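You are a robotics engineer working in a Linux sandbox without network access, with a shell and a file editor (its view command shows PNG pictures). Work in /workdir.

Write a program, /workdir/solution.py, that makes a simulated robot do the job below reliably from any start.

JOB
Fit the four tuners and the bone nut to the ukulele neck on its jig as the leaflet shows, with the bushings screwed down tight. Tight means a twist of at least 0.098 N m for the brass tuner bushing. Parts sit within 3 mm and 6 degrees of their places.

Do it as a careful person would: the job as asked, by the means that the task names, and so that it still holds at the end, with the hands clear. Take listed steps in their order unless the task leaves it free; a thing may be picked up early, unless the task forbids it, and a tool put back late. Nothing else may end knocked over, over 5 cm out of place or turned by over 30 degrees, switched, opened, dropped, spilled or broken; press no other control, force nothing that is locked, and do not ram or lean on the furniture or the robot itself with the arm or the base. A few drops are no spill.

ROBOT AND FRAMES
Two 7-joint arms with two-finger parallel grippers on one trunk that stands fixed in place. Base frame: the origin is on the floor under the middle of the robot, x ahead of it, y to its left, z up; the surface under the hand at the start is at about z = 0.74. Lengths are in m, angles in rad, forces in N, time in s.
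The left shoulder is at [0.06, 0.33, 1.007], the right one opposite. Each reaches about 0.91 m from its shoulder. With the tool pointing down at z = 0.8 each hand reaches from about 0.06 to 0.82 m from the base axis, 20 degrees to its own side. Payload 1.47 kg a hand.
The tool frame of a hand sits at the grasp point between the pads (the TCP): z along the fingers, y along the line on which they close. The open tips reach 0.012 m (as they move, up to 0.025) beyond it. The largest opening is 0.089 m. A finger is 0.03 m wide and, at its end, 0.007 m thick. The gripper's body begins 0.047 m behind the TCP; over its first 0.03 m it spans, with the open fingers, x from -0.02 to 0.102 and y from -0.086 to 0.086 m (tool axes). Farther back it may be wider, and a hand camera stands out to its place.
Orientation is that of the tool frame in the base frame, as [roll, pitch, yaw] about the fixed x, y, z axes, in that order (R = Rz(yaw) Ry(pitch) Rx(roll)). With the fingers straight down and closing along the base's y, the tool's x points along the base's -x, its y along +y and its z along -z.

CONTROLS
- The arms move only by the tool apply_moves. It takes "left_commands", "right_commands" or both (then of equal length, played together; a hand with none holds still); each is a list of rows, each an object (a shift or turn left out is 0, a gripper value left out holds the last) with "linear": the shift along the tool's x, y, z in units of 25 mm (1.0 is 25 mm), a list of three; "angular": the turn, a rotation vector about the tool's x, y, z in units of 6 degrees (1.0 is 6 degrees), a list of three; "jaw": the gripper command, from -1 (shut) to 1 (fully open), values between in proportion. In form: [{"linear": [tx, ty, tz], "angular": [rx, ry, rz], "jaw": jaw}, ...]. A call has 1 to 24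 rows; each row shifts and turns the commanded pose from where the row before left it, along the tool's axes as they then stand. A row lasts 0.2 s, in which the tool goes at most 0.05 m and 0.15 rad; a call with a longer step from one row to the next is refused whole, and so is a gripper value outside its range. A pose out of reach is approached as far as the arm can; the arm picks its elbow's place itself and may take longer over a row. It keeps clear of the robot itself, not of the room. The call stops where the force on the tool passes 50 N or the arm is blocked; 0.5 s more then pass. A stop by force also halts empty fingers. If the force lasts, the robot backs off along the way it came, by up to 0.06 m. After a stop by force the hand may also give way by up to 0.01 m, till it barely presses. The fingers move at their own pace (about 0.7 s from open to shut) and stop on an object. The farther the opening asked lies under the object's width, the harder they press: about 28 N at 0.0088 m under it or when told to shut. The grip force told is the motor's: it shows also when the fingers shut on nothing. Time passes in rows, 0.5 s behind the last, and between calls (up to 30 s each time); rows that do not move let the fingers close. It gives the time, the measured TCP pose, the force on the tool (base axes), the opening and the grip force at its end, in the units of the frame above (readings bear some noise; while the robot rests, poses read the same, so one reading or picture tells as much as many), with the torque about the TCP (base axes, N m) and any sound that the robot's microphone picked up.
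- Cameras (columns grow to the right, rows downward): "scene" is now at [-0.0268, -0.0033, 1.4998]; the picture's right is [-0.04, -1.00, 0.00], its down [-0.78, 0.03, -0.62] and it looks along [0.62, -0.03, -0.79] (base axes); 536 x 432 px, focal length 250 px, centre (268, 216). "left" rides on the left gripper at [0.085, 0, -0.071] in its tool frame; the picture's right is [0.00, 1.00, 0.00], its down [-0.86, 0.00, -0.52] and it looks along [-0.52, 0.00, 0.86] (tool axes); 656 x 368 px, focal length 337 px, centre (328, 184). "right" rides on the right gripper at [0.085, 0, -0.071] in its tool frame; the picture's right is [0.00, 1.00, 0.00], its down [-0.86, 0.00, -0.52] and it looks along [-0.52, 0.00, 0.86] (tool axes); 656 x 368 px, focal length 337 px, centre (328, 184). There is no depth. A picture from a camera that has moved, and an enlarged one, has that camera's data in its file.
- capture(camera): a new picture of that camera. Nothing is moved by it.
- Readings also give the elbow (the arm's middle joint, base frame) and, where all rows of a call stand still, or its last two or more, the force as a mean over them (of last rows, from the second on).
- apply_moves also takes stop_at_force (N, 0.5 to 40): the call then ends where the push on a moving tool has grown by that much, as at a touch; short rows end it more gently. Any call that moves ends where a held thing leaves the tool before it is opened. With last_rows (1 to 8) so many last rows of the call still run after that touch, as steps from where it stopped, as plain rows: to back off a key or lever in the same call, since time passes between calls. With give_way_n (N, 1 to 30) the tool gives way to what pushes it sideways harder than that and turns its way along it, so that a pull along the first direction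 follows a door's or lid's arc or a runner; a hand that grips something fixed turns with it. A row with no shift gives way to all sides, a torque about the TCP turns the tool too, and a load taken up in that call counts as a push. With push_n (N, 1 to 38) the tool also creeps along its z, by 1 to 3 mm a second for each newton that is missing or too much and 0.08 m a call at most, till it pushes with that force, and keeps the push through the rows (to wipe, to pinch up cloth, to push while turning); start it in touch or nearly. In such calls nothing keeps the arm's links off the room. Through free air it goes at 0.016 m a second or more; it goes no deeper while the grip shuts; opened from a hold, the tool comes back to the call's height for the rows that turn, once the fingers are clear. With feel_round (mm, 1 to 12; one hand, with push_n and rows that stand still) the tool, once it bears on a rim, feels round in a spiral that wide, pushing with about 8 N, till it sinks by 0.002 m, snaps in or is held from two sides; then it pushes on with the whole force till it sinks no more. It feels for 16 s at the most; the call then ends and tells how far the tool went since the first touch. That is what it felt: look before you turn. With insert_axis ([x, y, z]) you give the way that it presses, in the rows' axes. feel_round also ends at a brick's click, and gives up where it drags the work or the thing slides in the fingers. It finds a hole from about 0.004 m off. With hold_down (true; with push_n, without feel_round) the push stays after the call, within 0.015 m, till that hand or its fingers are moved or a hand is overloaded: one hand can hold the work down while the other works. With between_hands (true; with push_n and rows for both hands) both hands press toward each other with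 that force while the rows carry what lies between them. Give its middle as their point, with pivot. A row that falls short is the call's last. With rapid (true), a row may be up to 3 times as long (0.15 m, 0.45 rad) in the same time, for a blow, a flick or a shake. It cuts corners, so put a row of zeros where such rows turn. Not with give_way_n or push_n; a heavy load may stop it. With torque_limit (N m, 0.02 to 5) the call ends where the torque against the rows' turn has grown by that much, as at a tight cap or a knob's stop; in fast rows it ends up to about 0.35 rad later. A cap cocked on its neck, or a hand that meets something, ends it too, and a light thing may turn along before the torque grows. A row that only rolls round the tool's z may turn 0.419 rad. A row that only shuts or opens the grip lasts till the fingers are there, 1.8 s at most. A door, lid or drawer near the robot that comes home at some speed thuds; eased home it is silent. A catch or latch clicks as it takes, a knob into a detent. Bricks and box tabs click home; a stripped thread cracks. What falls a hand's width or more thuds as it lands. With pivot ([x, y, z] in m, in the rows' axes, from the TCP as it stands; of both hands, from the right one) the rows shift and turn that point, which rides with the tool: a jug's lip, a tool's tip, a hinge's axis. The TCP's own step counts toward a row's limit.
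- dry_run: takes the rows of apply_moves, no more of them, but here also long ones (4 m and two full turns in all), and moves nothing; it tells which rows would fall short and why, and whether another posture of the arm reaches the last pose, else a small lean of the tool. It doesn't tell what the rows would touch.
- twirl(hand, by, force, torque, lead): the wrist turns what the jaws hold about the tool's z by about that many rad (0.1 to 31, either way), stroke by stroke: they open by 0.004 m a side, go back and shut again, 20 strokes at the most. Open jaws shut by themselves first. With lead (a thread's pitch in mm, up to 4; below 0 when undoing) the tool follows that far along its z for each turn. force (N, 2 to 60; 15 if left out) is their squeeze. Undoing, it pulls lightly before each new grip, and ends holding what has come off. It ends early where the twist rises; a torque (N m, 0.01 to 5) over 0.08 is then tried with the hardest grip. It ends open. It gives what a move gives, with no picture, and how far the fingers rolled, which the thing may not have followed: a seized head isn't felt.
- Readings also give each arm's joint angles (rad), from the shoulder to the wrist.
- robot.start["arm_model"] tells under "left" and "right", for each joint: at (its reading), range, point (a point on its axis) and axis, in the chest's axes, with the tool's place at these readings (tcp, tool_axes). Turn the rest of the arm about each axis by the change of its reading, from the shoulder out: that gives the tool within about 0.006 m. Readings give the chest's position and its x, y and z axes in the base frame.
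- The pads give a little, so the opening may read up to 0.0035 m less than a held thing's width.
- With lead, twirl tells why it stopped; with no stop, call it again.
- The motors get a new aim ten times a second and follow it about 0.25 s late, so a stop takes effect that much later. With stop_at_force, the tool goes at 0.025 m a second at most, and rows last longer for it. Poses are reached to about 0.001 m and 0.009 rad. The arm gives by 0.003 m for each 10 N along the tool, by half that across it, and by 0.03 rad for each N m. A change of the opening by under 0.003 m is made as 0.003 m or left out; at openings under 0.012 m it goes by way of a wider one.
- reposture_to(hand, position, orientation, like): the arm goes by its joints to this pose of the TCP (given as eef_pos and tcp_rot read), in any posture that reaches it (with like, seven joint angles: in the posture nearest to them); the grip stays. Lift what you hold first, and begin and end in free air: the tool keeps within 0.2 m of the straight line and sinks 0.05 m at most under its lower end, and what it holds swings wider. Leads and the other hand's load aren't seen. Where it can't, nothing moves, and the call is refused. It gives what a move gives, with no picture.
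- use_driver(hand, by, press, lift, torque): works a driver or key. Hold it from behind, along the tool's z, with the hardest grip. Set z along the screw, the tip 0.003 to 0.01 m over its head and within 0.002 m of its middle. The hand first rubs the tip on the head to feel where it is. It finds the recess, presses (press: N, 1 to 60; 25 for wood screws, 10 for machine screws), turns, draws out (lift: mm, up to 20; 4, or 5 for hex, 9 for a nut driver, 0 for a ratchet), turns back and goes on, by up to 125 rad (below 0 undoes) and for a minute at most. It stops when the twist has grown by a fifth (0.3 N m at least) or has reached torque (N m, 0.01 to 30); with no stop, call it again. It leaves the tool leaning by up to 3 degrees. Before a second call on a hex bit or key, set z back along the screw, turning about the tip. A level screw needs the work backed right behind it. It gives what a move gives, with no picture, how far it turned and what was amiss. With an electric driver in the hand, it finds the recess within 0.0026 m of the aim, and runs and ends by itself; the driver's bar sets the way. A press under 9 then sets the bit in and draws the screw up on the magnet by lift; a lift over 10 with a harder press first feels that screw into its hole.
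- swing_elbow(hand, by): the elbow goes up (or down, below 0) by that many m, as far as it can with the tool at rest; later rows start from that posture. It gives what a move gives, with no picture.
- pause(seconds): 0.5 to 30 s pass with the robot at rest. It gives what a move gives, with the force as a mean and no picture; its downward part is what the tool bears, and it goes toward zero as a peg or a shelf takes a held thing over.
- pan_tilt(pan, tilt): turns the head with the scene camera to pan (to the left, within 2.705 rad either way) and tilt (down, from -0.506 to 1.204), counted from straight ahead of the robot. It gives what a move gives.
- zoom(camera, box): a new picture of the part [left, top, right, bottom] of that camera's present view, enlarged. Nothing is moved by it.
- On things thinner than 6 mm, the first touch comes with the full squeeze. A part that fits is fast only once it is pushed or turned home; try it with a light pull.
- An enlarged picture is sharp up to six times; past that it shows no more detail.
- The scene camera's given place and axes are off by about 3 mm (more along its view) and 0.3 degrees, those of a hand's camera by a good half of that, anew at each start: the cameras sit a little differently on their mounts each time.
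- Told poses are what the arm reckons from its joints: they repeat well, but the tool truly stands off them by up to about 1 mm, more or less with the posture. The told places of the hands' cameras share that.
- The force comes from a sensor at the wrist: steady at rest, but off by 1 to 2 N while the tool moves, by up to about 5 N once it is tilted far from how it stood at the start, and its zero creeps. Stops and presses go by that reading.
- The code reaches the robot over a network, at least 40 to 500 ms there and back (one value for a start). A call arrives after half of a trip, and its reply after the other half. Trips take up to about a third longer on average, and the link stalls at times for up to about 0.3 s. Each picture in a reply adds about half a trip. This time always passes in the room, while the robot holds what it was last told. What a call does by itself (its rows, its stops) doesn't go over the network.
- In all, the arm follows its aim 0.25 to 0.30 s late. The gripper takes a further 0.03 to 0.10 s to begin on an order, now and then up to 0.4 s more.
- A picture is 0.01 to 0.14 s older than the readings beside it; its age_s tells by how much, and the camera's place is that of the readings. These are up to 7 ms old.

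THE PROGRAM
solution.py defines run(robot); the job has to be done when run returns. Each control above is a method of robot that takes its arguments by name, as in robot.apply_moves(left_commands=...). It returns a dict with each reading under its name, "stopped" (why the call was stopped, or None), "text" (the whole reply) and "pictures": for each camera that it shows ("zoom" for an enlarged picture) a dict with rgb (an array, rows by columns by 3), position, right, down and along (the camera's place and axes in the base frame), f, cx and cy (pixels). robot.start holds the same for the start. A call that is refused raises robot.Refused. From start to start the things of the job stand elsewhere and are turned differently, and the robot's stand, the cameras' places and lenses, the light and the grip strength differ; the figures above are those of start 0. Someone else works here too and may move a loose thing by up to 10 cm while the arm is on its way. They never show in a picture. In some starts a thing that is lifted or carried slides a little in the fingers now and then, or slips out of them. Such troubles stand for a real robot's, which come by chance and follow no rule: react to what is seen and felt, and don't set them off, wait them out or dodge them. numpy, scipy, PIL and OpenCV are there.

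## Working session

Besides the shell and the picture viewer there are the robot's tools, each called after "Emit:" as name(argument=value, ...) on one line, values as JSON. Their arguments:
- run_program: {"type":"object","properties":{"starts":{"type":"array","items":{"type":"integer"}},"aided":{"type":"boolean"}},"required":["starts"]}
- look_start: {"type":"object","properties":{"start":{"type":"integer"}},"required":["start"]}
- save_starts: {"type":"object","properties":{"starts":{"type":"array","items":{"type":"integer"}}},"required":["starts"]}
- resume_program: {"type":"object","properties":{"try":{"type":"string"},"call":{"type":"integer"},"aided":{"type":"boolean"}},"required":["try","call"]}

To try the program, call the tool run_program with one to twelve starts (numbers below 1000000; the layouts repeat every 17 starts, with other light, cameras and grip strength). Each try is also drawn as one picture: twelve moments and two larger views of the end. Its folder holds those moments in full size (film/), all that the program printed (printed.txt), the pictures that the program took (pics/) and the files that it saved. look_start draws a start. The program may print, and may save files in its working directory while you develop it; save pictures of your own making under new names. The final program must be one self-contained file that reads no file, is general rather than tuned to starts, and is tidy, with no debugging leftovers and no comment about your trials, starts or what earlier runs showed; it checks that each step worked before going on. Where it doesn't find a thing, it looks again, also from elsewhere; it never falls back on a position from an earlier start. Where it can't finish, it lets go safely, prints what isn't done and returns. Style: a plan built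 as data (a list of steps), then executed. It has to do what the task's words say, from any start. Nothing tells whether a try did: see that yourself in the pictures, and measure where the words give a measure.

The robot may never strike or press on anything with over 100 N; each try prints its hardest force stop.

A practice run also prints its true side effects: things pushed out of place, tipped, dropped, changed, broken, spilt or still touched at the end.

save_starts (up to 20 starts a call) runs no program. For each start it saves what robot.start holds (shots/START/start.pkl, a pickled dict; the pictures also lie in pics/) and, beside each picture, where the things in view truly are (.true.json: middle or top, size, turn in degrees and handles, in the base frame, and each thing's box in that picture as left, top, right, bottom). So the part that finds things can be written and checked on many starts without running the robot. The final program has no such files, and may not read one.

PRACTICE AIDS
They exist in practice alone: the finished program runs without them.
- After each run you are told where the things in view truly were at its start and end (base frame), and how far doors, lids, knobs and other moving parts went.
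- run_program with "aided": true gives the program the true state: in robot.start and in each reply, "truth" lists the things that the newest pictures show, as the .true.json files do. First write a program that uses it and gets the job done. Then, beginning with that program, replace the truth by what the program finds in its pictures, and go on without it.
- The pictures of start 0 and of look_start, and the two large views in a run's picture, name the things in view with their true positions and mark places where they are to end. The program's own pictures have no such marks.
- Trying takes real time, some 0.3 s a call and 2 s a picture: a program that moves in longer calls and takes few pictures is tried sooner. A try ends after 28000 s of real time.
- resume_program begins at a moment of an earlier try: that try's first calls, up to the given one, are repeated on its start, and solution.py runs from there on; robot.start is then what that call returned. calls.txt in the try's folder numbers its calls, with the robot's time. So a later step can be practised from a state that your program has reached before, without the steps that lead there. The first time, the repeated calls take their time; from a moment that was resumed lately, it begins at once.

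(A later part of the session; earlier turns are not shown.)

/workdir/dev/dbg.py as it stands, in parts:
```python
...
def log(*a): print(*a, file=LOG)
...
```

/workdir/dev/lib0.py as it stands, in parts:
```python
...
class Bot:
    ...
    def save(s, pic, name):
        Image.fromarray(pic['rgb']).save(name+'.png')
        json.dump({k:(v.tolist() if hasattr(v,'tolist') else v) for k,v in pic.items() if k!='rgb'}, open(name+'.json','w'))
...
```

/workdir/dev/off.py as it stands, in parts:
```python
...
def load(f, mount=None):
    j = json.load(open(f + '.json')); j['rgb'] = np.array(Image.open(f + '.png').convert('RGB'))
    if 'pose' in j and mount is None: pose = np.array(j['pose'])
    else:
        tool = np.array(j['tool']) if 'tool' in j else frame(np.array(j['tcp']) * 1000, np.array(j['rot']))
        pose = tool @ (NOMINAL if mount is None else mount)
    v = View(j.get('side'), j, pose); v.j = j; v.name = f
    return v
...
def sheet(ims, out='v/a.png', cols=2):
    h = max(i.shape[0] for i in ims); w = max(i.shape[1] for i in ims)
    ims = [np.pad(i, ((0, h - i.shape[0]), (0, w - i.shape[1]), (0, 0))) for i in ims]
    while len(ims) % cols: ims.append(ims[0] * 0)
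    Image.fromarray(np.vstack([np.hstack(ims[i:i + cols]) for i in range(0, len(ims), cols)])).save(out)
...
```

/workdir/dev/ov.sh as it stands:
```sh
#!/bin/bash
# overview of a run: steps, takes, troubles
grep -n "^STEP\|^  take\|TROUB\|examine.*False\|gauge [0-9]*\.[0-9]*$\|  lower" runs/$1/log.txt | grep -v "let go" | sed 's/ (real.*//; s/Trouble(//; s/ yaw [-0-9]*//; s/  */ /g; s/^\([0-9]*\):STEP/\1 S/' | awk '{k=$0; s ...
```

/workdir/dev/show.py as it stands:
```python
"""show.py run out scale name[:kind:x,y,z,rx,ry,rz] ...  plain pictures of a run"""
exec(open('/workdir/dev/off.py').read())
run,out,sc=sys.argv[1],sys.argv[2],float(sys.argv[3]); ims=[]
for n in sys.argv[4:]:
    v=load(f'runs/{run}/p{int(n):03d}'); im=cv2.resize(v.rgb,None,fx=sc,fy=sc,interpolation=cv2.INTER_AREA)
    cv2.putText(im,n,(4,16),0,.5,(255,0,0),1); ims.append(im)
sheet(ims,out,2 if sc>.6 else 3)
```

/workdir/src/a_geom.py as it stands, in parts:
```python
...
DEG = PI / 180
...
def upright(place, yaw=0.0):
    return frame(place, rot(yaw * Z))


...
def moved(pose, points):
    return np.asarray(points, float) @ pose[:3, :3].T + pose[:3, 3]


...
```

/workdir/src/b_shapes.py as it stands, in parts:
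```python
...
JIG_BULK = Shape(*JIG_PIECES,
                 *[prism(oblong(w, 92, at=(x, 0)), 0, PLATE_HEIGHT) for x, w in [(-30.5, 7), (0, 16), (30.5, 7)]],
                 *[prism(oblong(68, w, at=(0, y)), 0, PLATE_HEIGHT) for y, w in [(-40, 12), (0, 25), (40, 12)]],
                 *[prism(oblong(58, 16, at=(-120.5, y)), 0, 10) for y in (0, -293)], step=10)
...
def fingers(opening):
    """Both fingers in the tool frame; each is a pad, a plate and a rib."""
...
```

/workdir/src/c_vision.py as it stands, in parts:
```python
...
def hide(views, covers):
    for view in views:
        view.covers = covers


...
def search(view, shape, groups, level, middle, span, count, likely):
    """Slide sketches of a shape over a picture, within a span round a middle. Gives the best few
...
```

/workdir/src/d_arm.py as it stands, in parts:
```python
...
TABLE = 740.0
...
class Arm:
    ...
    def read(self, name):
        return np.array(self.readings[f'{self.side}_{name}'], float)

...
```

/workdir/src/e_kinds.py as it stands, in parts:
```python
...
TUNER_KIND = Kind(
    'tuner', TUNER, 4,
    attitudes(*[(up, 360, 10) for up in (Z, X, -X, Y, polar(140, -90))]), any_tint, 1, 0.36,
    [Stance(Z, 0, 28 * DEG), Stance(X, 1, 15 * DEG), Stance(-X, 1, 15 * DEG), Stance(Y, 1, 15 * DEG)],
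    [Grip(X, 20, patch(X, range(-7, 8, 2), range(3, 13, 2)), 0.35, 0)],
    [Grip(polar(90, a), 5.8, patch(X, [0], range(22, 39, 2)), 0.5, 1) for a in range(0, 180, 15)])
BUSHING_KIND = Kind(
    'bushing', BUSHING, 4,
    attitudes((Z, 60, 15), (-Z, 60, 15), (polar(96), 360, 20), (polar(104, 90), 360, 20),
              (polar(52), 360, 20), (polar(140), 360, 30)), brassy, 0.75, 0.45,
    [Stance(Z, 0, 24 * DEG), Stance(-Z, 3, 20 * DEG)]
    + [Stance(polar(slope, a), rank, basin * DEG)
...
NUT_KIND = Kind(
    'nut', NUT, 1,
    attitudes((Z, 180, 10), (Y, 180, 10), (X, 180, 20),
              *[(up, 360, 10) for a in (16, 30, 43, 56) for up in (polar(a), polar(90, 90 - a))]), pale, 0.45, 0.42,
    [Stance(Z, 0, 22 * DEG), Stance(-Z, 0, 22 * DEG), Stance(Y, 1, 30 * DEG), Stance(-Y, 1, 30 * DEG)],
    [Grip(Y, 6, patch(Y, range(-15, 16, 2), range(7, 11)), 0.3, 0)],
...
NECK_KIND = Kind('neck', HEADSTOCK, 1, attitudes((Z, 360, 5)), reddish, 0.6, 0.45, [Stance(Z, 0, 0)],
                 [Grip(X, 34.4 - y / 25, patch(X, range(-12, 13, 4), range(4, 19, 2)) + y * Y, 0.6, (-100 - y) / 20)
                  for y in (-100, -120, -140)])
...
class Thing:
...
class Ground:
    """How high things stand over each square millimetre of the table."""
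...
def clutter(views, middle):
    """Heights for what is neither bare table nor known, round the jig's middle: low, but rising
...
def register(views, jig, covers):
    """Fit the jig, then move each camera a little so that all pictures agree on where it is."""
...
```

View /workdir/runs/018_start54/film.png

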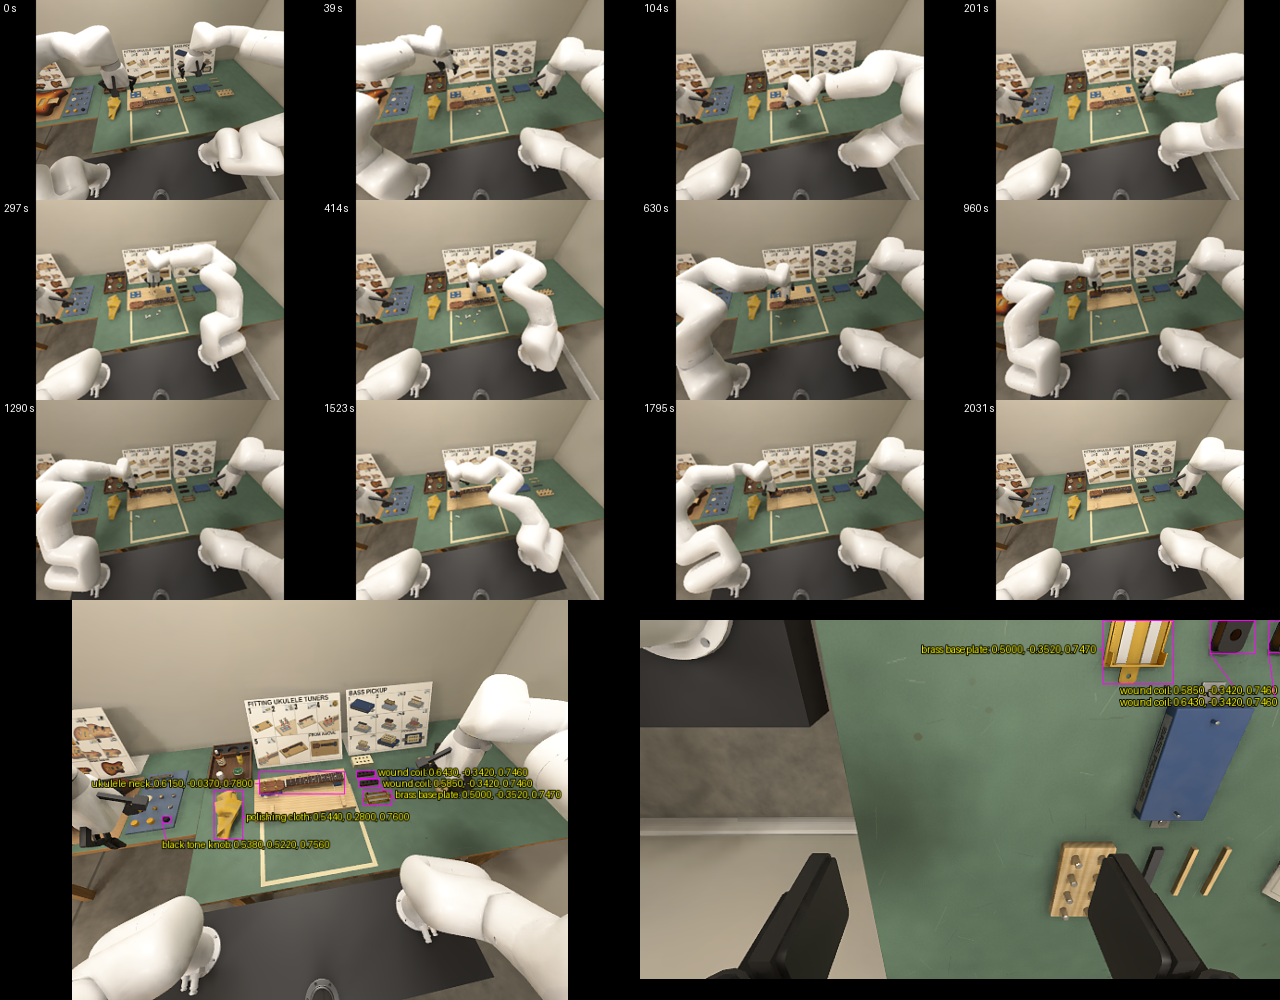

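```bash
cd /workdir; cp -r src /workdir/dev/src_018; ls runs/018_start54 | grep -v "^p[0-9]"; dev/ov.sh 018_start81
```

```text
calls.txt
film
film.png
log.txt
pics
printed.txt
solution.py
state1.pkl
1 S set up the hand cameras
22 S find the jig and the parts
166 S clear the neck's place on the jig
167: take bushing [637.7 -12.1 758. ] tilt 0 by right cost 7.0 w 12 o 20 lean 0 off -0 bite 2.5 then [ 0. 30.99]
198: take bushing [633.6 -68.9 758. ] tilt 0 by right cost 7.0 w 12 o 20 lean 0 off -0 bite 2.5 then [ 0. 30.99]
228: take bushing [622.5 72.8 758. ] tilt 0 by right cost 7.0 w 12 o 20 lean 0 off 0 bite 2.5 then [ 0. 30.99]
260 S stand tuner 1 in its pocket
261: take tuner [557.9 13.2 757.7] tilt 0 by left cost 8.1 w 20 o 28 lean 0 off -0 bite 1.8 then None
288: lower 2.3 [0.3,-0.3,2.3,-1.1,-0.3,0.1]
297: lower 3.4 [-0.7,0.4,3.4,-1.1,-0.3,0.1]
305: lower -0.3 [0.2,-0.3,-0.3,-1.1,-0.3,0.1]
311 S stand tuner 2 in its pocket
312: take tuner [574. -58.9 757.7] tilt 0 by left cost 8.1 w 20 o 28 lean 0 off -0 bite 1.7 then None
339: lower -0.2 [0.1,-0.4,-0.2,-1.2,-0.0,0.1]
345 S stand tuner 3 in its pocket
346: take tuner [415.8 -53.2 739.7] tilt 0 by left cost 8.1 w 20 o 28 lean 0 off 0 bite 1.8 then None
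374: lower -0.2 [0.2,0.2,-0.2,-0.2,-0.3,0.3]
380 S stand tuner 4 in its pocket
381: take tuner [ 618.8 -213.6 750. ] tilt 90 by right cost 9.5 w 5.8 o 14 lean 2 off -6 bite 6.2 then [ 1.22 43.57]
408: TROUBLE 'the tuner could not be reached by the fingers')
410 S stand tuner 4 in its pocket
411: take tuner [ 619. -213.9 750.1] tilt 92 by right cost 16.3 w 5.8 o 14 lean 14 off -6 bite 4.0 then [ 1.22 44.88]
436: TROUBLE 'the tuner could not be reached by the fingers')
438 S stand tuner 4 in its pocket
439: take tuner [ 618.8 -213.9 750.2] tilt 92 by right cost 16.8 w 5.8 o 14 lean 16 off -6 bite 4.0 then [ 1.22 44.88]
464: TROUBLE 'the tuner could not be reached by the fingers')
466 S stand tuner 4 in its pocket
467: take tuner [ 619. -213.9 750.1] tilt 92 by right cost 29.6 w 45 o 53 lean 5 off -10 bite 7.0 then [ 1.22 24.18]
497: take tuner [401.4 -64.3 739.7] tilt 0 by left cost 8.1 w 20 o 28 lean 0 off -0 bite 1.8 then None
525: lower 2.5 [-0.5,1.0,2.5,-0.8,0.8,0.1]
534: lower 1.1 [-0.5,0.6,1.1,-1.0,0.8,0.2]
540 S lay the neck over the posts
551: take neck [494.9 147.9 768. ] tilt 0 by left cost 1.4 w 38.4 o 46 lean 0 off 0 bite 12.3 then None
576: lower 4.9 [0.3,-0.4,4.9,0.6,-0.1,-0.1]
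585: lower 4.4 [0.2,-0.3,4.4,0.4,-0.2,-0.3]
594: lower 4.1 [0.5,-0.2,4.1,0.3,-0.2,-0.2]
603: lower 5.2 [0.9,0.4,5.2,0.4,-0.2,-0.2]
612: lower 0.7 [0.2,0.3,0.7,0.7,-0.2,0.1]
623 S put bushing 1 on its post
624: take bushing [384.8 64.4 740. ] tilt 0 by left cost 8.0 w 12 o 20 lean 0 off 0 bite 2.5 then None
652: lower -0.5 [-0.3,-0.1,-0.5,-0.1,1.4,0.4]
655 S screw bushing 1 tight
662: gauge 12.63
720: gauge 7.86
721 S put bushing 2 on its post
722: take bushing [705.6 -85.9 740. ] tilt 0 by right cost 7.5 w 12 o 20 lean 0 off 3 bite 2.5 then [ 0. 30.99]
754: take bushing [385. 60.9 740. ] tilt 0 by left cost 8.0 w 12 o 20 lean 0 off -0 bite 2.5 then None
783: lower -0.0 [-0.4,0.0,-0.0,-1.8,0.3,-0.2]
786 S screw bushing 2 tight
793: gauge 12.78
825: gauge 7.41
826 S put bushing 3 on its post
827: take bushing [384.4 3.3 740. ] tilt 0 by left cost 8.0 w 12 o 20 lean 0 off -0 bite 2.5 then None
854: lower -0.0 [-0.1,-0.1,-0.0,0.9,0.4,0.0]
857 S screw bushing 3 tight
864: gauge 12.08
909: gauge 7.93
910 S put bushing 4 on its post
911: take bushing [340. 103.5 740. ] tilt 0 by left cost 8.0 w 12 o 20 lean 0 off -0 bite 2.5 then None
938: lower -0.4 [-0.2,-0.6,-0.4,-1.5,1.2,0.0]
941 S screw bushing 4 tight
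948: gauge 12.42
986: gauge 8.22
987 S stand the nut in its slot
988: take nut [ 706.9 -173.2 743.4] tilt 90 by right cost 49.9 w 36 o 44 lean 0 off 5 bite 4.0 then [-0.09 26.75]
1006: TROUBLE 'the nut slipped in the fingers')
1008 S have the hands empty
1009: TROUBLE 'the nut has fallen')
1011 S find the jig and the parts
1056: examine nut [ 512. -280. 743.] -> False [ 512.4 -280. 743.2] tilt 90
1073: examine nut [ 488. -280. 743.] -> False [ 488. -280.2 743. ] tilt 92
1084 S stand the nut in its slot
1085: take nut [ 622.4 -127.9 792.1] tilt 89 by right cost 18.4 w 36 o 44 lean 0 off -10 bite 1.0 then [ 1.22 23.18]
1115: take nut [384.2 59.4 740. ] tilt 0 by right cost 9.8 w 6 o 14 lean 0 off 0 bite 1.7 then None
1142: lower 4.0 [-0.5,0.7,4.0,-0.2,1.0,0.0]
1151: lower 4.0 [0.4,0.1,4.0,-0.2,1.0,0.0]
1160: lower 7.2 [-0.0,-0.2,7.2,-0.2,1.0,0.0]
1169: lower 7.1 [0.1,0.2,7.1,-0.3,1.2,-0.0]
1177: lower 4.3 [-0.5,-0.2,4.3,-0.3,1.2,-0.0]
1186: lower 0.8 [0.3,0.2,0.8,-0.3,1.2,-0.0]
1201 S look the work over
1218 S draw the hands back
```

```bash
cd /workdir; for s in 54 60 68; do echo == $s; dev/ov.sh 018_start$s | grep -v "S stand tuner\|S screw\|S put b" | cut -c1-120; done; grep -h sound runs/018*/log.txt | cut -c1-150 | sort | uniq -c | sort -rn | head
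```

```text
== 54
1 S set up the hand cameras
22 S find the jig and the parts
172: examine nut [ 486. -330. 742.] -> False [ 486. -329.8 742.2] tilt 86
190: examine nut [ 510. -330. 743.] -> False [ 510.2 -329.8 742.7] tilt 86
202 S clear the neck's place on the jig
203: take tuner [557.4 36.5 757.7] tilt 0 by right cost 2.0 w 5.8 o 14 lean 0 off -0 bite 10.7 then [ 0. 43.68]
232: take bushing [616.9 -71.9 758. ] tilt 0 by right cost 7.0 w 12 o 20 lean 0 off 0 bite 2.5 then [ 0. 30.99]
262: take bushing [ 632.1 -221.8 758. ] tilt 0 by right cost 13.9 w 15 o 23 lean 0 off -11 bite 3.2 then [ 0. 26.4]
293: take nut [624.8 -23.7 758. ] tilt 0 by right cost 3.5 w 6 o 14 lean 0 off -0 bite 6.2 then [ 0. 26.99]
324: take tuner [584.3 -63.4 757.7] tilt 0 by right cost 8.1 w 20 o 28 lean 0 off 0 bite 1.8 then None
351: lower 2.7 [-0.2,-0.0,2.7,-0.9,0.9,-0.4]
359: lower 3.1 [-0.3,0.4,3.1,-1.0,0.8,-0.4]
367: lower -0.6 [-0.8,0.2,-0.6,-1.0,0.8,-0.4]
374: take tuner [ 701.3 -102.2 739.7] tilt 0 by right cost 2.6 w 5.8 o 14 lean 0 off 3 bite 10.7 then [ 0. 43.68]
404: take tuner [353.9 -87.9 739.7] tilt 0 by left cost 8.1 w 20 o 28 lean 0 off 0 bite 1.8 then None
433: lower 2.4 [-0.2,-0.0,2.4,-1.1,0.3,0.2]
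441: lower 3.7 [-0.0,0.5,3.7,-1.1,0.1,0.2]
450: lower -0.2 [-0.5,0.4,-0.2,-1.1,0.1,0.2]
457: take tuner [381.9 27.1 739.7] tilt 0 by left cost 8.1 w 20 o 28 lean 0 off 0 bite 1.7 then None
483: lower -0.2 [0.4,-0.9,-0.2,0.2,-0.4,0.1]
490: take tuner [397.5 -63.4 739.7] tilt 0 by left cost 8.1 w 20 o 28 lean 0 off 0 bite 1.8 then None
516: lower -0.3 [0.1,-0.0,-0.3,-0.7,-0.0,-0.3]
522 S lay the neck over the posts
533: take neck [494.7 96.2 766.4] tilt 0 by left cost 1.4 w 38.4 o 46 lean 0 off 0 bite 12.2 then None
560: lower 3.5 [-0.1,0.1,3.5,-0.4,-0.2,0.1]
568: lower 2.8 [-0.3,-0.1,2.8,-0.8,-0.2,0.1]
577: lower 1.9 [-0.0,0.2,1.9,-0.8,-0.1,-0.0]
589: take bushing [678.1 -28. 758. ] tilt 0 by left cost 9.6 w 12 o 20 lean 0 off -3 bite 1.8 then None
616: lower -0.1 [0.0,0.1,-0.1,-1.0,0.2,0.0]
626: gauge 12.34
673: gauge 8.68
675: take bushing [340.4 72.5 740. ] tilt 0 by left cost 8.0 w 12 o 20 lean 0 off 0 bite 2.5 then None
708: examine bushing [340. 74. 746.] -> False [340.3 73.7 745.7] tilt 0
709: TROUBLE 'the bushing was not gripped as meant')
711 S find the jig and the parts
752: take bushing [ 696. -174.7 740. ] tilt 0 by right cost 10.5 w 15 o 23 lean 0 off 10 bite 3.2 then [ 0. 26.4]
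783: take bushing [382.7 13.3 740. ] tilt 0 by left cost 8.0 w 12 o 20 lean 0 off -0 bite 2.5 then None
811: lower -0.4 [0.1,-0.8,-0.4,-1.3,0.7,0.2]
821: gauge 12.68
853: gauge 8.24
855: take bushing [339. -27.8 740. ] tilt 0 by right cost 8.0 w 12 o 20 lean 0 off 0 bite 2.5 then None
882: lower -0.3 [0.1,0.2,-0.3,0.4,1.2,0.5]
892: gauge 11.77
925: gauge 8.24
927: take bushing [370. 144.1 751.6] tilt 178 by left cost 69.3 w 15 o 23 lean 0 off -10 bite 5.5 then [ 1.22 23.69]
960: take bushing [381.7 6.2 748.7] tilt 106 by left cost 39.2 w 15 o 23 lean 1 off -11 bite 4.8 then [ 0.96 26.96]
990: take bushing [381.9 8. 744.3] tilt 59 by left cost 12.1 w 15 o 23 lean 3 off -11 bite 3.3 then [ 0.87 27.76]
1021: take bushing [385. 12.9 740. ] tilt 0 by left cost 8.0 w 12 o 20 lean 0 off 0 bite 2.5 then None
1048: lower -0.0 [0.0,0.4,-0.0,1.1,0.8,-0.3]
1058: gauge 12.45
1099: gauge 7.32
1100 S stand the nut in its slot
1101: take nut [401.1 91.9 740. ] tilt 0 by left cost 9.8 w 6 o 14 lean 0 off 0 bite 1.7 then None
1127: lower 4.6 [0.5,0.2,4.6,-0.2,1.4,-0.1]
1136: lower 0.6 [0.9,-0.6,0.6,-0.2,1.4,-0.1]
1151 S look the work over
1168 S draw the hands back
== 60
1 S set up the hand cameras
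22 S find the jig and the parts
170 S clear the neck's place on the jig
171: take tuner [558.1 187.3 757.7] tilt 0 by left cost 2.0 w 5.8 o 14 lean 0 off -0 bite 10.8 then [ 0. 43.68]
202: take bushing [603. 166.3 758. ] tilt 0 by left cost 7.0 w 12 o 20 lean 0 off 0 bite 2.5 then [ 0. 30.99]
233: take bushing [655.3 256.1 758. ] tilt 0 by left cost 7.5 w 12 o 20 lean 0 off -0 bite 2.5 then [ 0. 30.99]
263: take nut [634.2 -87.7 758. ] tilt 0 by right cost 3.7 w 6 o 14 lean 0 off -2 bite 6.3 then [ 0. 26.99]
295: take tuner [558.2 112.3 757.7] tilt 0 by left cost 8.1 w 20 o 28 lean 0 off 0 bite 1.8 then None
323: lower 3.3 [0.5,0.2,3.3,-0.9,0.0,0.0]
332: lower 2.8 [0.2,-0.7,2.8,-1.0,0.0,0.0]
341: lower -0.6 [0.4,0.0,-0.6,-0.9,-0.1,0.0]
348: take tuner [558.2 37.3 757.7] tilt 0 by left cost 8.1 w 20 o 28 lean 0 off 0 bite 1.8 then None
374: lower 2.9 [-0.4,0.2,2.9,-1.0,-0.3,0.4]
383: lower 3.8 [0.5,0.7,3.8,-1.0,-0.3,0.4]
391: lower -0.1 [-0.2,0.2,-0.1,-1.0,-0.3,0.4]
398: take tuner [669.3 14.3 757.7] tilt 0 by left cost 2.0 w 5.8 o 14 lean 0 off -0 bite 10.7 then [ 0. 43.68]
427: take tuner [404.2 255.2 739.7] tilt 0 by left cost 8.1 w 20 o 28 lean 0 off 0 bite 1.7 then None
452: lower -0.3 [-0.1,0.1,-0.3,-0.8,-0.3,0.1]
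459: take tuner [384.6 176.2 739.7] tilt 0 by left cost 8.1 w 20 o 28 lean 0 off 0 bite 1.7 then None
486: lower -0.3 [0.3,-0.4,-0.3,0.6,-0.2,-0.1]
492 S lay the neck over the posts
503: take neck [495.1 247.3 768.2] tilt 0 by left cost 1.4 w 38.4 o 46 lean 0 off -0 bite 12.2 then None
529: lower 0.2 [-0.1,0.4,0.2,0.0,-0.2,-0.1]
541: take bushing [696.4 109. 740. ] tilt 0 by left cost 12.8 w 12 o 20 lean 0 off 10 bite 2.5 then [ 0. 30.99]
573: take bushing [387.1 162.3 740. ] tilt 0 by left cost 8.0 w 12 o 20 lean 0 off 0 bite 2.5 then None
600: lower 13.6 [0.5,-0.0,13.6,1.5,0.3,0.2]
609: lower -0.1 [0.3,-0.3,-0.1,1.5,0.3,0.2]
619: gauge 12.34
660: gauge 8.26
662: take bushing [399.8 83.2 740. ] tilt 0 by left cost 8.0 w 12 o 20 lean 0 off 0 bite 2.5 then None
689: lower -0.1 [-0.2,0.2,-0.1,-1.4,0.8,0.1]
699: gauge 12.80
736: gauge 8.91
738: take bushing [340.3 102.9 740. ] tilt 0 by left cost 8.0 w 12 o 20 lean 0 off -0 bite 2.5 then None
761: lower -0.3 [-0.4,-0.5,-0.3,0.0,1.3,0.2]
771: gauge 12.66
805: gauge 8.58
807: take bushing [695.3 -99.7 740. ] tilt 0 by right cost 13.3 w 12 o 20 lean 5 off 10 bite 2.5 then [-0.09 31.74]
839: take bushing [384.3 161.6 740. ] tilt 0 by left cost 8.0 w 12 o 20 lean 0 off 0 bite 2.5 then None
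868: lower -0.3 [-0.2,-0.5,-0.3,-1.3,1.1,-0.3]
878: gauge 12.77
926: gauge 8.28
927 S stand the nut in its slot
928: take nut [339. 223.7 740. ] tilt 0 by right cost 3.5 w 6 o 14 lean 0 off -0 bite 6.2 then [ 0. 26.99]
960: take nut [384.3 162.2 740. ] tilt 0 by left cost 9.8 w 6 o 14 lean 0 off -0 bite 1.8 then None
996: examine nut [384. 161. 745.] -> False [383.9 161.5 745.4] tilt 0
997: TROUBLE 'the nut was not gripped as meant')
999 S find the jig and the parts
1036 S stand the nut in its slot
1037: take nut [426. 230.8 740. ] tilt 0 by left cost 9.8 w 6 o 14 lean 0 off -0 bite 1.8 then None
1060: lower 4.4 [0.7,0.0,4.4,0.2,1.2,-0.1]
1069: lower 7.6 [0.6,-0.4,7.6,0.2,1.2,-0.1]
1078: lower 0.9 [0.4,-0.4,0.9,0.2,1.2,-0.1]
1094 S look the work over
1111 S draw the hands back
== 68
1 S set up the hand cameras
22 S find the jig and the parts
166 S clear the neck's place on the jig
167: take bushing [593.5 164.1 758. ] tilt 0 by left cost 7.5 w 12 o 20 lean 0 off 0 bite 2.5 then [ 0. 30.99]
198: take bushing [615. 26.8 758. ] tilt 0 by left cost 7.0 w 12 o 20 lean 0 off -0 bite 2.5 then [ 0. 30.99]
225: take bushing [ 594.8 -120.9 758. ] tilt 0 by right cost 13.5 w 15 o 23 lean 0 off 10 bite 3.2 then [ 0. 26.4]
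256: take bushing [674.8 92.1 758. ] tilt 0 by left cost 7.0 w 12 o 20 lean 0 off 0 bite 2.5 then [ 0. 30.99]
288: take tuner [600.7 66. 757.7] tilt 0 by left cost 8.1 w 20 o 28 lean 0 off -0 bite 1.7 then None
316: lower -0.4 [0.0,-0.6,-0.4,-0.9,0.1,0.4]
323: take tuner [440.8 58.1 739.7] tilt 0 by left cost 2.0 w 5.8 o 14 lean 0 off 0 bite 10.8 then [ 0. 43.68]
353: take tuner [392.7 -48.3 739.7] tilt 0 by left cost 8.1 w 20 o 28 lean 0 off -0 bite 1.7 then None
378: lower -0.4 [-0.3,-0.4,-0.4,-1.0,-0.2,0.4]
385: take tuner [558.6 -64.1 757.7] tilt 0 by left cost 8.1 w 20 o 28 lean 0 off 0 bite 1.7 then None
411: lower -0.0 [0.1,-0.4,-0.0,-1.3,0.3,0.6]
418: take tuner [706.6 -34.4 750.4] tilt 92 by right cost 42.2 w 46 o 54 lean 0 off -0 bite 10.8 then [ 0. 26.03]
451: take tuner [422.1 -66. 746.1] tilt 89 by right cost 12.5 w 5.8 o 14 lean 3 off -6 bite 4.8 then [ 1.22 44.09]
483: take tuner [405.3 -42.2 739.7] tilt 0 by left cost 8.1 w 20 o 28 lean 0 off 0 bite 1.8 then None
512: lower -0.4 [-0.3,0.0,-0.4,-0.7,-0.2,-0.3]
518 S lay the neck over the posts
529: take neck [495.1 146.3 765.5] tilt 0 by left cost 1.4 w 38.4 o 46 lean 0 off -0 bite 12.3 then None
554: lower 1.4 [0.5,-0.7,1.4,-1.4,-0.2,-0.2]
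566: take bushing [384.6 121.4 740. ] tilt 0 by left cost 8.0 w 12 o 20 lean 0 off -0 bite 2.5 then None
591: lower -0.4 [0.0,-0.3,-0.4,-1.2,0.9,-0.1]
601: gauge 11.48
641: gauge 8.19
643: take bushing [369.4 62.2 740. ] tilt 0 by left cost 8.0 w 12 o 20 lean 0 off 0 bite 2.5 then None
670: lower -0.3 [-0.5,-0.4,-0.3,-0.5,1.3,-0.2]
680: gauge 12.62
717: gauge 7.75
719: take bushing [384.3 2.7 740. ] tilt 0 by left cost 8.0 w 12 o 20 lean 0 off -0 bite 2.5 then None
743: lower -0.2 [-0.0,-0.3,-0.2,-1.1,0.8,0.3]
753: gauge 12.07
794: gauge 8.08
796: take bushing [340. -39.4 740. ] tilt 0 by left cost 8.0 w 12 o 20 lean 0 off -0 bite 2.5 then None
821: lower -0.4 [0.1,-0.0,-0.4,1.3,0.8,-0.2]
831: gauge 12.72
872: gauge 8.19
873 S stand the nut in its slot
874: take nut [ 700.8 -214.3 737.3] tilt 0 by right cost 10.4 w 6 o 14 lean 0 off 3 bite 1.8 then None
908: examine nut [ 702. -215. 743.] -> False [ 701.7 -215. 742.7] tilt 0
909: TROUBLE 'the nut was not gripped as meant')
911 S find the jig and the parts
951 S stand the nut in its slot
952: take nut [ 722.5 -142.3 740. ] tilt 0 by right cost 15.2 w 35 o 43 lean 0 off -0 bite 6.2 then [ 0. 26.26]
983: take nut [384.6 63.3 740. ] tilt 0 by left cost 9.8 w 6 o 14 lean 0 off 0 bite 1.7 then None
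1013: lower 0.3 [0.0,-0.4,0.3,-0.5,1.8,0.3]
1028 S look the work over
1045 S draw the hands back
```

```bash
cd /workdir; cat dev/off.py; cat dev/map1.py; sed -n 376,409p runs/018_start81/log.txt | cut -c1-220
```

```text
"""offline helpers: exec the src modules, load saved views"""
import glob, json, pickle, sys, time
from PIL import Image
for f in sorted(glob.glob('/workdir/src/*.py')): exec(compile(open(f).read(), f, 'exec'))
NOMINAL = frame((85, 0, -71), rot(-0.5435 * Y) @ rot(PI / 2 * Z))
def load(f, mount=None):
    j = json.load(open(f + '.json')); j['rgb'] = np.array(Image.open(f + '.png').convert('RGB'))
    if 'pose' in j and mount is None: pose = np.array(j['pose'])
    else:
        tool = np.array(j['tool']) if 'tool' in j else frame(np.array(j['tcp']) * 1000, np.array(j['rot']))
        pose = tool @ (NOMINAL if mount is None else mount)
    v = View(j.get('side'), j, pose); v.j = j; v.name = f
    return v
def draw(view, items, scale=1.0, outline_only=False):
    im = cv2.resize(view.rgb, None, fx=scale, fy=scale, interpolation=cv2.INTER_AREA if scale < 1 else cv2.INTER_CUBIC)
    for shape, pose in items:
        p, s, g, w = edge_gaps(view, shape, pose, visible(view, shape, pose, outline_only), 0.5)
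        for u, ww in zip(view.pixels(p), w * np.exp(-.5 * (g / .45) ** 2)):
            a, b = np.round((u + .5) * scale - .5).astype(int); im[b:b + 2, a:a + 2] = (0, 255, 0) if ww > .4 else (255, 0, 255)
    return im
def sheet(ims, out='v/a.png', cols=2):
    h = max(i.shape[0] for i in ims); w = max(i.shape[1] for i in ims)
    ims = [np.pad(i, ((0, h - i.shape[0]), (0, w - i.shape[1]), (0, 0))) for i in ims]
    while len(ims) % cols: ims.append(ims[0] * 0)
    Image.fromarray(np.vstack([np.hstack(ims[i:i + cols]) for i in range(0, len(ims), cols)])).save(out)
def six(T): return np.r_[T[:3, 3].round(2), (rotvec(T) / DEG).round(2)].tolist()
"""top map of a layout round a point: python3 dev/map1.py out layout x y [layout x y ...]"""
exec(open('/workdir/dev/off.py').read())
KS=dict(tuner=TUNER_KIND,bushing=BUSHING_KIND,nut=NUT_KIND,neck=NECK_KIND)
ims=[]
a=sys.argv[2:]
for s,x,y in zip(a[::3],a[1::3],a[2::3]):
    jig,cl,ts=pickle.load(open(f'dev/lay{s}.pkl','rb')); things=[Thing(KS[k],p) for k,p in ts]
    g=Ground([(JIG_BULK,jig)]+[t.body for t in things],cl)
    c=(np.array([int(x),int(y)])-MAP_CORNER); h=g.heights[c[0]-110:c[0]+110,c[1]-110:c[1]+110][::-1,::-1]-TABLE
    im=cv2.applyColorMap(np.uint8(np.clip(h*4,0,255)),cv2.COLORMAP_TURBO)[...,::-1]
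    ims.append(cv2.resize(im,None,fx=2,fy=2,interpolation=cv2.INTER_NEAREST))
    print(s,'jig',jig[:3,3].round(),round(heading(jig[:3,0])/DEG))
    for t in things:
        if norm(t.middle[:2]-(int(x),int(y)))<60: print('  ',t.kind.name,t.middle.round(1),'local',moved(inv(jig),t.middle).round(1),'x',(inv(jig)@t.pose)[:3,0].round(2),'z',(inv(jig)@t.pose)[:3,2].round(2))
sheet(ims,sys.argv[1],2)
      #280 l apply  at [595.7 123.5 832.4] yaw -0 lean 0 e [ 0.   0.1 -0.4] w 28.0 F [ 0.6  0.6 -0.1] 
      #281 l pause  at [596.2 123.5 832.6] yaw -0 lean 0 e [ 0.5  0.1 -0.2] w 28.0 F [0.9 0.5 0.2] 
      pic p058
    fit fit_tuner p058 0.69 n320 d[0.2,0.6,0.0,0.0,-0.0,0.1] -> [596.2 123.8 758. ] yaw 90 tilt 0
STEP stand tuner 4 in its pocket (real 393s, clock 473.4)
  take tuner [ 618.8 -213.6  750. ] yaw -24 tilt 90 by right cost 9.5 w 5.8 o 14 lean 2 off -6 bite 6.2 then [ 1.22 43.57]
      #283 l apply  at [ 329.8  429.4 1020.7] yaw 90 lean 0 e [-0.2 -0.6  0.7] w 88.9 F [ 0.4  0.4 -0.1] 
      #284 l repos  at [ 330.2  429.6 1019.6] yaw 90 lean 0 e [ 0.2 -0.4 -0.4] w 88.9 F [0.7 0.4 0.1] 
      #285 r apply  at [ 557.9 -278.8  863.3] yaw 96 lean 2 e [ 1.6 -0.4  1.2] w 54.2 F [ 0.   0.  -0.4] 
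      #286 r apply  at [ 605.1 -247.3  830. ] yaw 60 lean 2 e [ 1.6 -0.5  1.5] w 54.2 F [-0.2 -0.1 -0.9] 
      #287 r pause  at [ 605.  -247.3  830.2] yaw 60 lean 2 e [ 1.5 -0.5  1.7] w 54.2 F [-0.2 -0.2 -0.7] 
      pic p059
    fit take p059 0.56 n335 d[-0.0,0.1,0.1,1.1,0.0,0.0] -> [ 618.7 -213.7  750. ] yaw -23 tilt 90
      #289 r apply  at [ 605.3 -247.   819.7] yaw 61 lean 2 e [ 1.7 -0.1  1.1] w 14.3 F [-0.1 -0.1 -0.7] 
      #290 r apply  at [ 604.2 -246.7  789.7] yaw 61 lean 3 e [ 1.7 -0.4  0.9] w 14.3 F [ 0.3 -0.3 -0.5] 
      #291 r pause  at [ 604.2 -246.9  790. ] yaw 61 lean 2 e [ 1.7 -0.6  1.2] w 14.3 F [ 0.1 -0.3 -0.6] 
      #292 r apply  at [ 602.2 -246.8  788.5] yaw 61 lean 2 e [ 1.4 -1.1  1. ] w 14.3 F [ 0.3  0.  -0.6] 
      #293 r pause  at [ 602.4 -246.7  788.6] yaw 61 lean 2 e [ 1.6 -1.   1.1] w 14.3 F [ 0.2  0.1 -0.4] 
   !#294 r apply {'stop_at_force': 6} at [ 602.7 -245.9  777.9] yaw 61 lean 3 e [ 2.6 -0.6 10.5] w 14.3 F [-0.1  0.   0. ] stopped in row 6 (right hand): the force on the tool changed by as much as was asked; the command
      #295 r pause  at [ 602.6 -245.9  777.9] yaw 61 lean 2 e [ 2.1 -0.4 -0.1] w 14.3 F [ 0.1 -0.2 -0.2] 
      #296 r apply  at [ 603.  -247.1  817.4] yaw 61 lean 2 e [ 1.1 -0.7 -0.6] w 14.3 F [-0.1 -0.1 -0.7] 
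      #297 r apply  at [ 602.7 -247.   828.7] yaw 61 lean 3 e [ 0.8 -0.6 -0.6] w 14.3 F [-0.2 -0.1 -0.8] 
      #298 r apply  at [ 622.5 -258.3  883.1] yaw 42 lean 14 e [ 1.3 -1.6 -0. ] w 88.9 F [ 0.3  0.2 -1. ] 
      #299 r pause  at [ 622.3 -257.8  883. ] yaw 42 lean 14 e [ 1.1 -1.1 -0.1] w 88.9 F [ 0.1 -0.2 -0.6] 
      pic p060
      #301 r apply  at [ 568.8 -197.4  883.2] yaw 42 lean 14 e [ 0.9 -0.4  0.1] w 88.9 F [ 0.  -0.3 -0.7] 
      #302 r pause  at [ 569.2 -197.4  883. ] yaw 42 lean 14 e [ 1.3 -0.4 -0.1] w 88.9 F [ 0.2 -0.3 -0.5] 
      pic p061
    fit examine p060,p061 0.54 n671 d[-0.8,-0.5,-0.2,-0.2,-2.0,1.9] -> [ 619.2 -213.7  749.2] yaw -102 tilt 92
    detect tuner 1.9s [0.41, 0.26, 0.22, 0.18, 0.17, 0.15]
    fit at_rest p060,p061 0.52 n669 d[0.0,0.1,0.3,-0.2,-0.0,0.0] -> [ 619.  -213.9  750.1] yaw -102 tilt 92
  examine tuner [ 597. -225.  751.] -> True [ 597.2 -224.8  749.7] yaw -102 tilt 92
  TROUBLE Trouble('the tuner could not be reached by the fingers')
  state 1
```

```bash
cd /workdir; cat > dev/map2.py <<'EOF'
"""map2.py run stateN out : clutter map + top view mosaics"""
exec(open('/workdir/dev/off.py').read())
KS={k.name:k for k in (TUNER_KIND,BUSHING_KIND,NUT_KIND,NECK_KIND)}
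jig,cl,ts=pickle.load(open(f'runs/{sys.argv[1]}/state{sys.argv[2]}.pkl','rb')); things=[Thing(KS[k],p,f) for k,p,f in ts]
g=Ground([(JIG_BULK,jig)]+[t.body for t in things],np.float32(cl)+TABLE)
h=g.heights[150:800,150:1250][::-1,::-1]-TABLE
im=cv2.applyColorMap(np.uint8(np.clip(h*4,0,255)),cv2.COLORMAP_TURBO)[...,::-1]
Image.fromarray(im).save(sys.argv[3])
EOF
python3 dev/map2.py 018_start81 1 v/a.png; python3 dev/show.py 018_start81 v/b.png 0.8 59 60; grep -n "pic p0[012]" runs/018_start81/log.txt | head -5; sed -n 22,60p runs/018_start81/log.txt | cut -c1-150
```

```text
6:      pic p001
7:      pic p002
10:      pic p003
15:      pic p004
16:      pic p005
STEP find the jig and the parts (real 10s, clock 20.2)
      #19 l apply  at [ 420.   199.9 1079.9] yaw 6 lean 0 e [ 0.  -0.1 -0.1] w 88.6 F [0.  0.3 0.1] 
      #20 l pause  at [ 420.   199.8 1079.9] yaw 6 lean 0 e [ 0.  -0.2 -0.1] w 88.6 F [ 0.1  0.2 -0.1] 
      pic p007
      #22 r apply  at [ 419.9 -199.8 1080.1] yaw -6 lean 0 e [-0.1  0.2  0.1] w 88.9 F [-0.2  0.   0.1] 
      #23 r pause  at [ 419.9 -199.8 1080.1] yaw -6 lean 0 e [-0.1  0.2  0.1] w 88.9 F [0. 0. 0.] 
      pic p008
    detect pocket plate 3.0s [0.62, 0.62, 0.2, 0.17, 0.17, 0.17]
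    fit find_jig p007,p008 0.67 n2187 d[-0.9,-0.1,0.0,-0.0,-0.0,0.8] -> [614.4 147.4 758. ] yaw -0 tilt 0
    fit find_jig p007,p008 0.28 n1739 d[0.5,0.2,-0.0,0.0,-0.0,-0.3] -> [614.8 147.3 758. ] yaw 179 tilt 0
    fit find_jig p007,p008 0.67 n2187 d[-0.9,-0.1,0.0,-0.0,-0.0,0.8] -> [614.4 147.4 758. ] yaw -0 tilt 0
    fit find_jig p007,p008 0.28 n1739 d[0.4,0.2,-0.0,0.0,-0.0,-0.3] -> [614.8 147.3 758. ] yaw 179 tilt 0
    fit find_jig p007,p008 0.26 n2157 d[-0.7,-0.3,-0.0,0.0,0.0,0.4] -> [588.4 147.1 758. ] yaw -1 tilt 0
    fit find_jig p007,p008 0.15 n1754 d[-0.3,-0.2,0.0,0.0,0.0,0.1] -> [589.4 147.6 758. ] yaw 179 tilt 0
      #25 r apply  at [ 330.  -430.2 1020. ] yaw -90 lean 0 e [ 0.  -0.2  0. ] w 88.9 F [-0.2 -0.1  0.1] 
      #26 r repos  at [ 330.  -429.8 1019.9] yaw -90 lean 0 e [ 0.   0.2 -0.1] w 88.9 F [-0.1  0.1  0.2] 
      #27 l apply  at [ 496.1  153.9 1022.7] yaw 6 lean 16 e [ 0.6  0.3 -0.4] w 88.6 F [ 0.3 -0.1  0.5] 
      #28 l pause  at [ 495.4  154.  1022.6] yaw 6 lean 16 e [-0.1  0.4 -0.5] w 88.6 F [0.2 0.6 0.4] 
      pic p009
      pic p010
      pic p011
      #32 l apply  at [ 604.3  148.1 1022.4] yaw 155 lean 12 e [ 0.1 -0.2 -0.7] w 88.6 F [-0.1  0.3 -0.1] 
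      #33 l apply  at [ 621.9  147.  1022.9] yaw -180 lean 16 e [-0.4 -0.4 -0.2] w 88.6 F [0.2 0.  0.1] 
      #34 l pause  at [ 621.9  147.  1023.3] yaw -180 lean 16 e [-0.4 -0.4  0.2] w 88.6 F [0.1 0.1 0.1] 
      pic p012
      pic p013
      pic p014
      #38 l apply  at [ 329.3  429.  1019.8] yaw 90 lean 0 e [-0.7 -1.  -0.2] w 88.6 F [0.2 0.1 0.2] 
      #39 l repos  at [ 330.4  429.7 1020.4] yaw 90 lean 0 e [ 0.4 -0.3  0.4] w 88.6 F [0.1 0.4 0.2] 
      #40 r apply  at [ 495.2 -127.9 1023.3] yaw -5 lean 16 e [-0.3  0.8  0.2] w 88.9 F [-0.3 -0.2  0.3] 
      #41 r pause  at [ 495.  -128.7 1022.8] yaw -6 lean 16 e [-0.5  0.  -0.3] w 88.9 F [ 0.  -0.2 -0.1] 
      pic p015
      pic p016
      pic p017
      #45 r apply  at [ 604.4 -123.1 1023. ] yaw -155 lean 12 e [ 0.2  0.3 -0.1] w 88.9 F [-0.3 -0.1  0.2] 
      #46 r apply  at [ 622.4 -121.8 1022.8] yaw 180 lean 16 e [ 0.1  0.8 -0.3] w 88.9 F [-0.2  0.   0.3] 
      #47 r pause  at [ 622.2 -121.8 1022.9] yaw 180 lean 16 e [-0.1  0.8 -0.2] w 88.9 F [-0.2  0.   0.1] 
      pic p018
      pic p019
```

View /workdir/v/a.png

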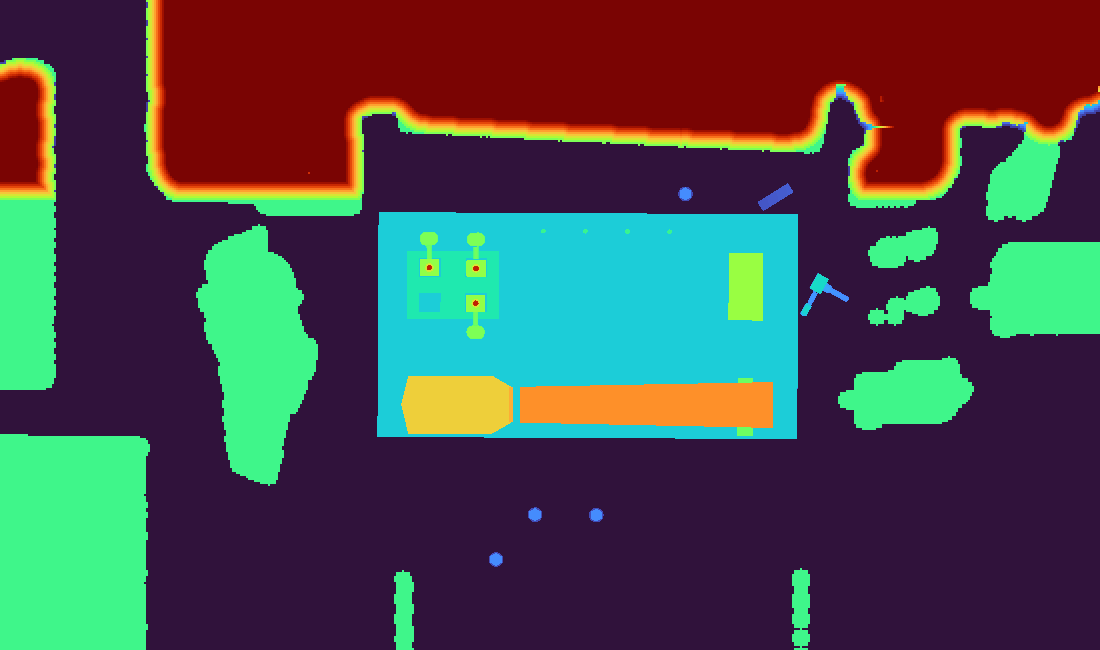

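View /workdir/v/b.png

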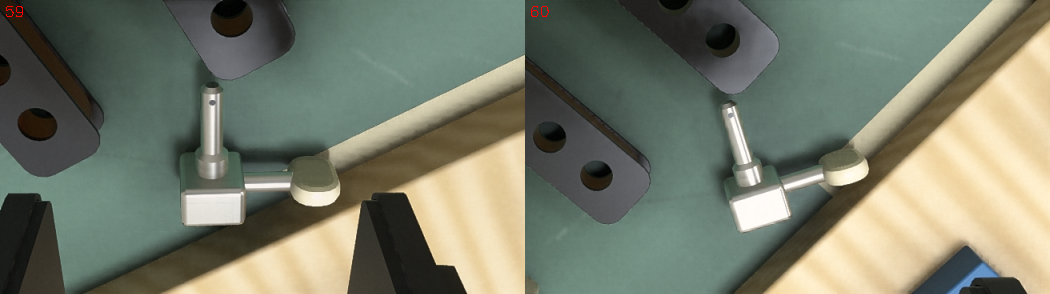

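```bash
cd /workdir; ls runs/018_start81/pics | head -5; ls runs/018_start81/pics | wc -l; ls shots | tr '\n' ' '; cat > dev/c2.py <<'EOF'
"""c2.py run out: clutter evidence from a run's first scan"""
exec(open('/workdir/dev/off.py').read())
import re
def first_scan(run):
    txt=open(f'runs/{run}/log.txt').read()
    m=re.search(r'fit register.*-> \[(.*?)\] yaw (\S+)',txt); jig=upright(np.array(m[1].split(),float),float(m[2])*DEG)
    names=re.findall(r'pic (p\d+)',txt[txt.rfind('fit find_jig',0,m.start()):m.start()])
    views=[]
    for n in names:
        v=load(f'runs/{run}/{n}'); v.own=[(fingers(v.j['width']),np.array(v.j['tool']))]; views.append(v)
    jig=register(views,jig,[]).pose
    return jig,views
if __name__=='__main__':
  ims=[]
  for run in sys.argv[2:]:
    jig,views=first_scan(run); hide(views,[(JIG_BULK,jig)])
    got={}
    me=cv2.morphologyEx
    def spy(a,op,b): got.setdefault('f',a); return me(a,op,b)
    cv2.morphologyEx=spy; h=clutter(views,moved(jig,(-40,-135,0))); cv2.morphologyEx=me
    f=np.kron(got['f'],np.ones((2,2))); c=int(jig[1,3])+650-135
    im=np.dstack([f*255,(h>TABLE+1)*160,(h>TABLE+30)*255]).astype(np.uint8)[200:720,max(c-480,0):c+480][::-1,::-1]
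    ims.append(im)
  sheet(ims,sys.argv[1],1)
EOF
python3 dev/c2.py v/a.png 018_start81 018_start60
```

```text
000_left.json
000_left.png
000_right.json
000_right.png
000_scene.json
282
0 1 10 11 12 13 14 15 16 2 3 4 5 6 7 8 9 
```

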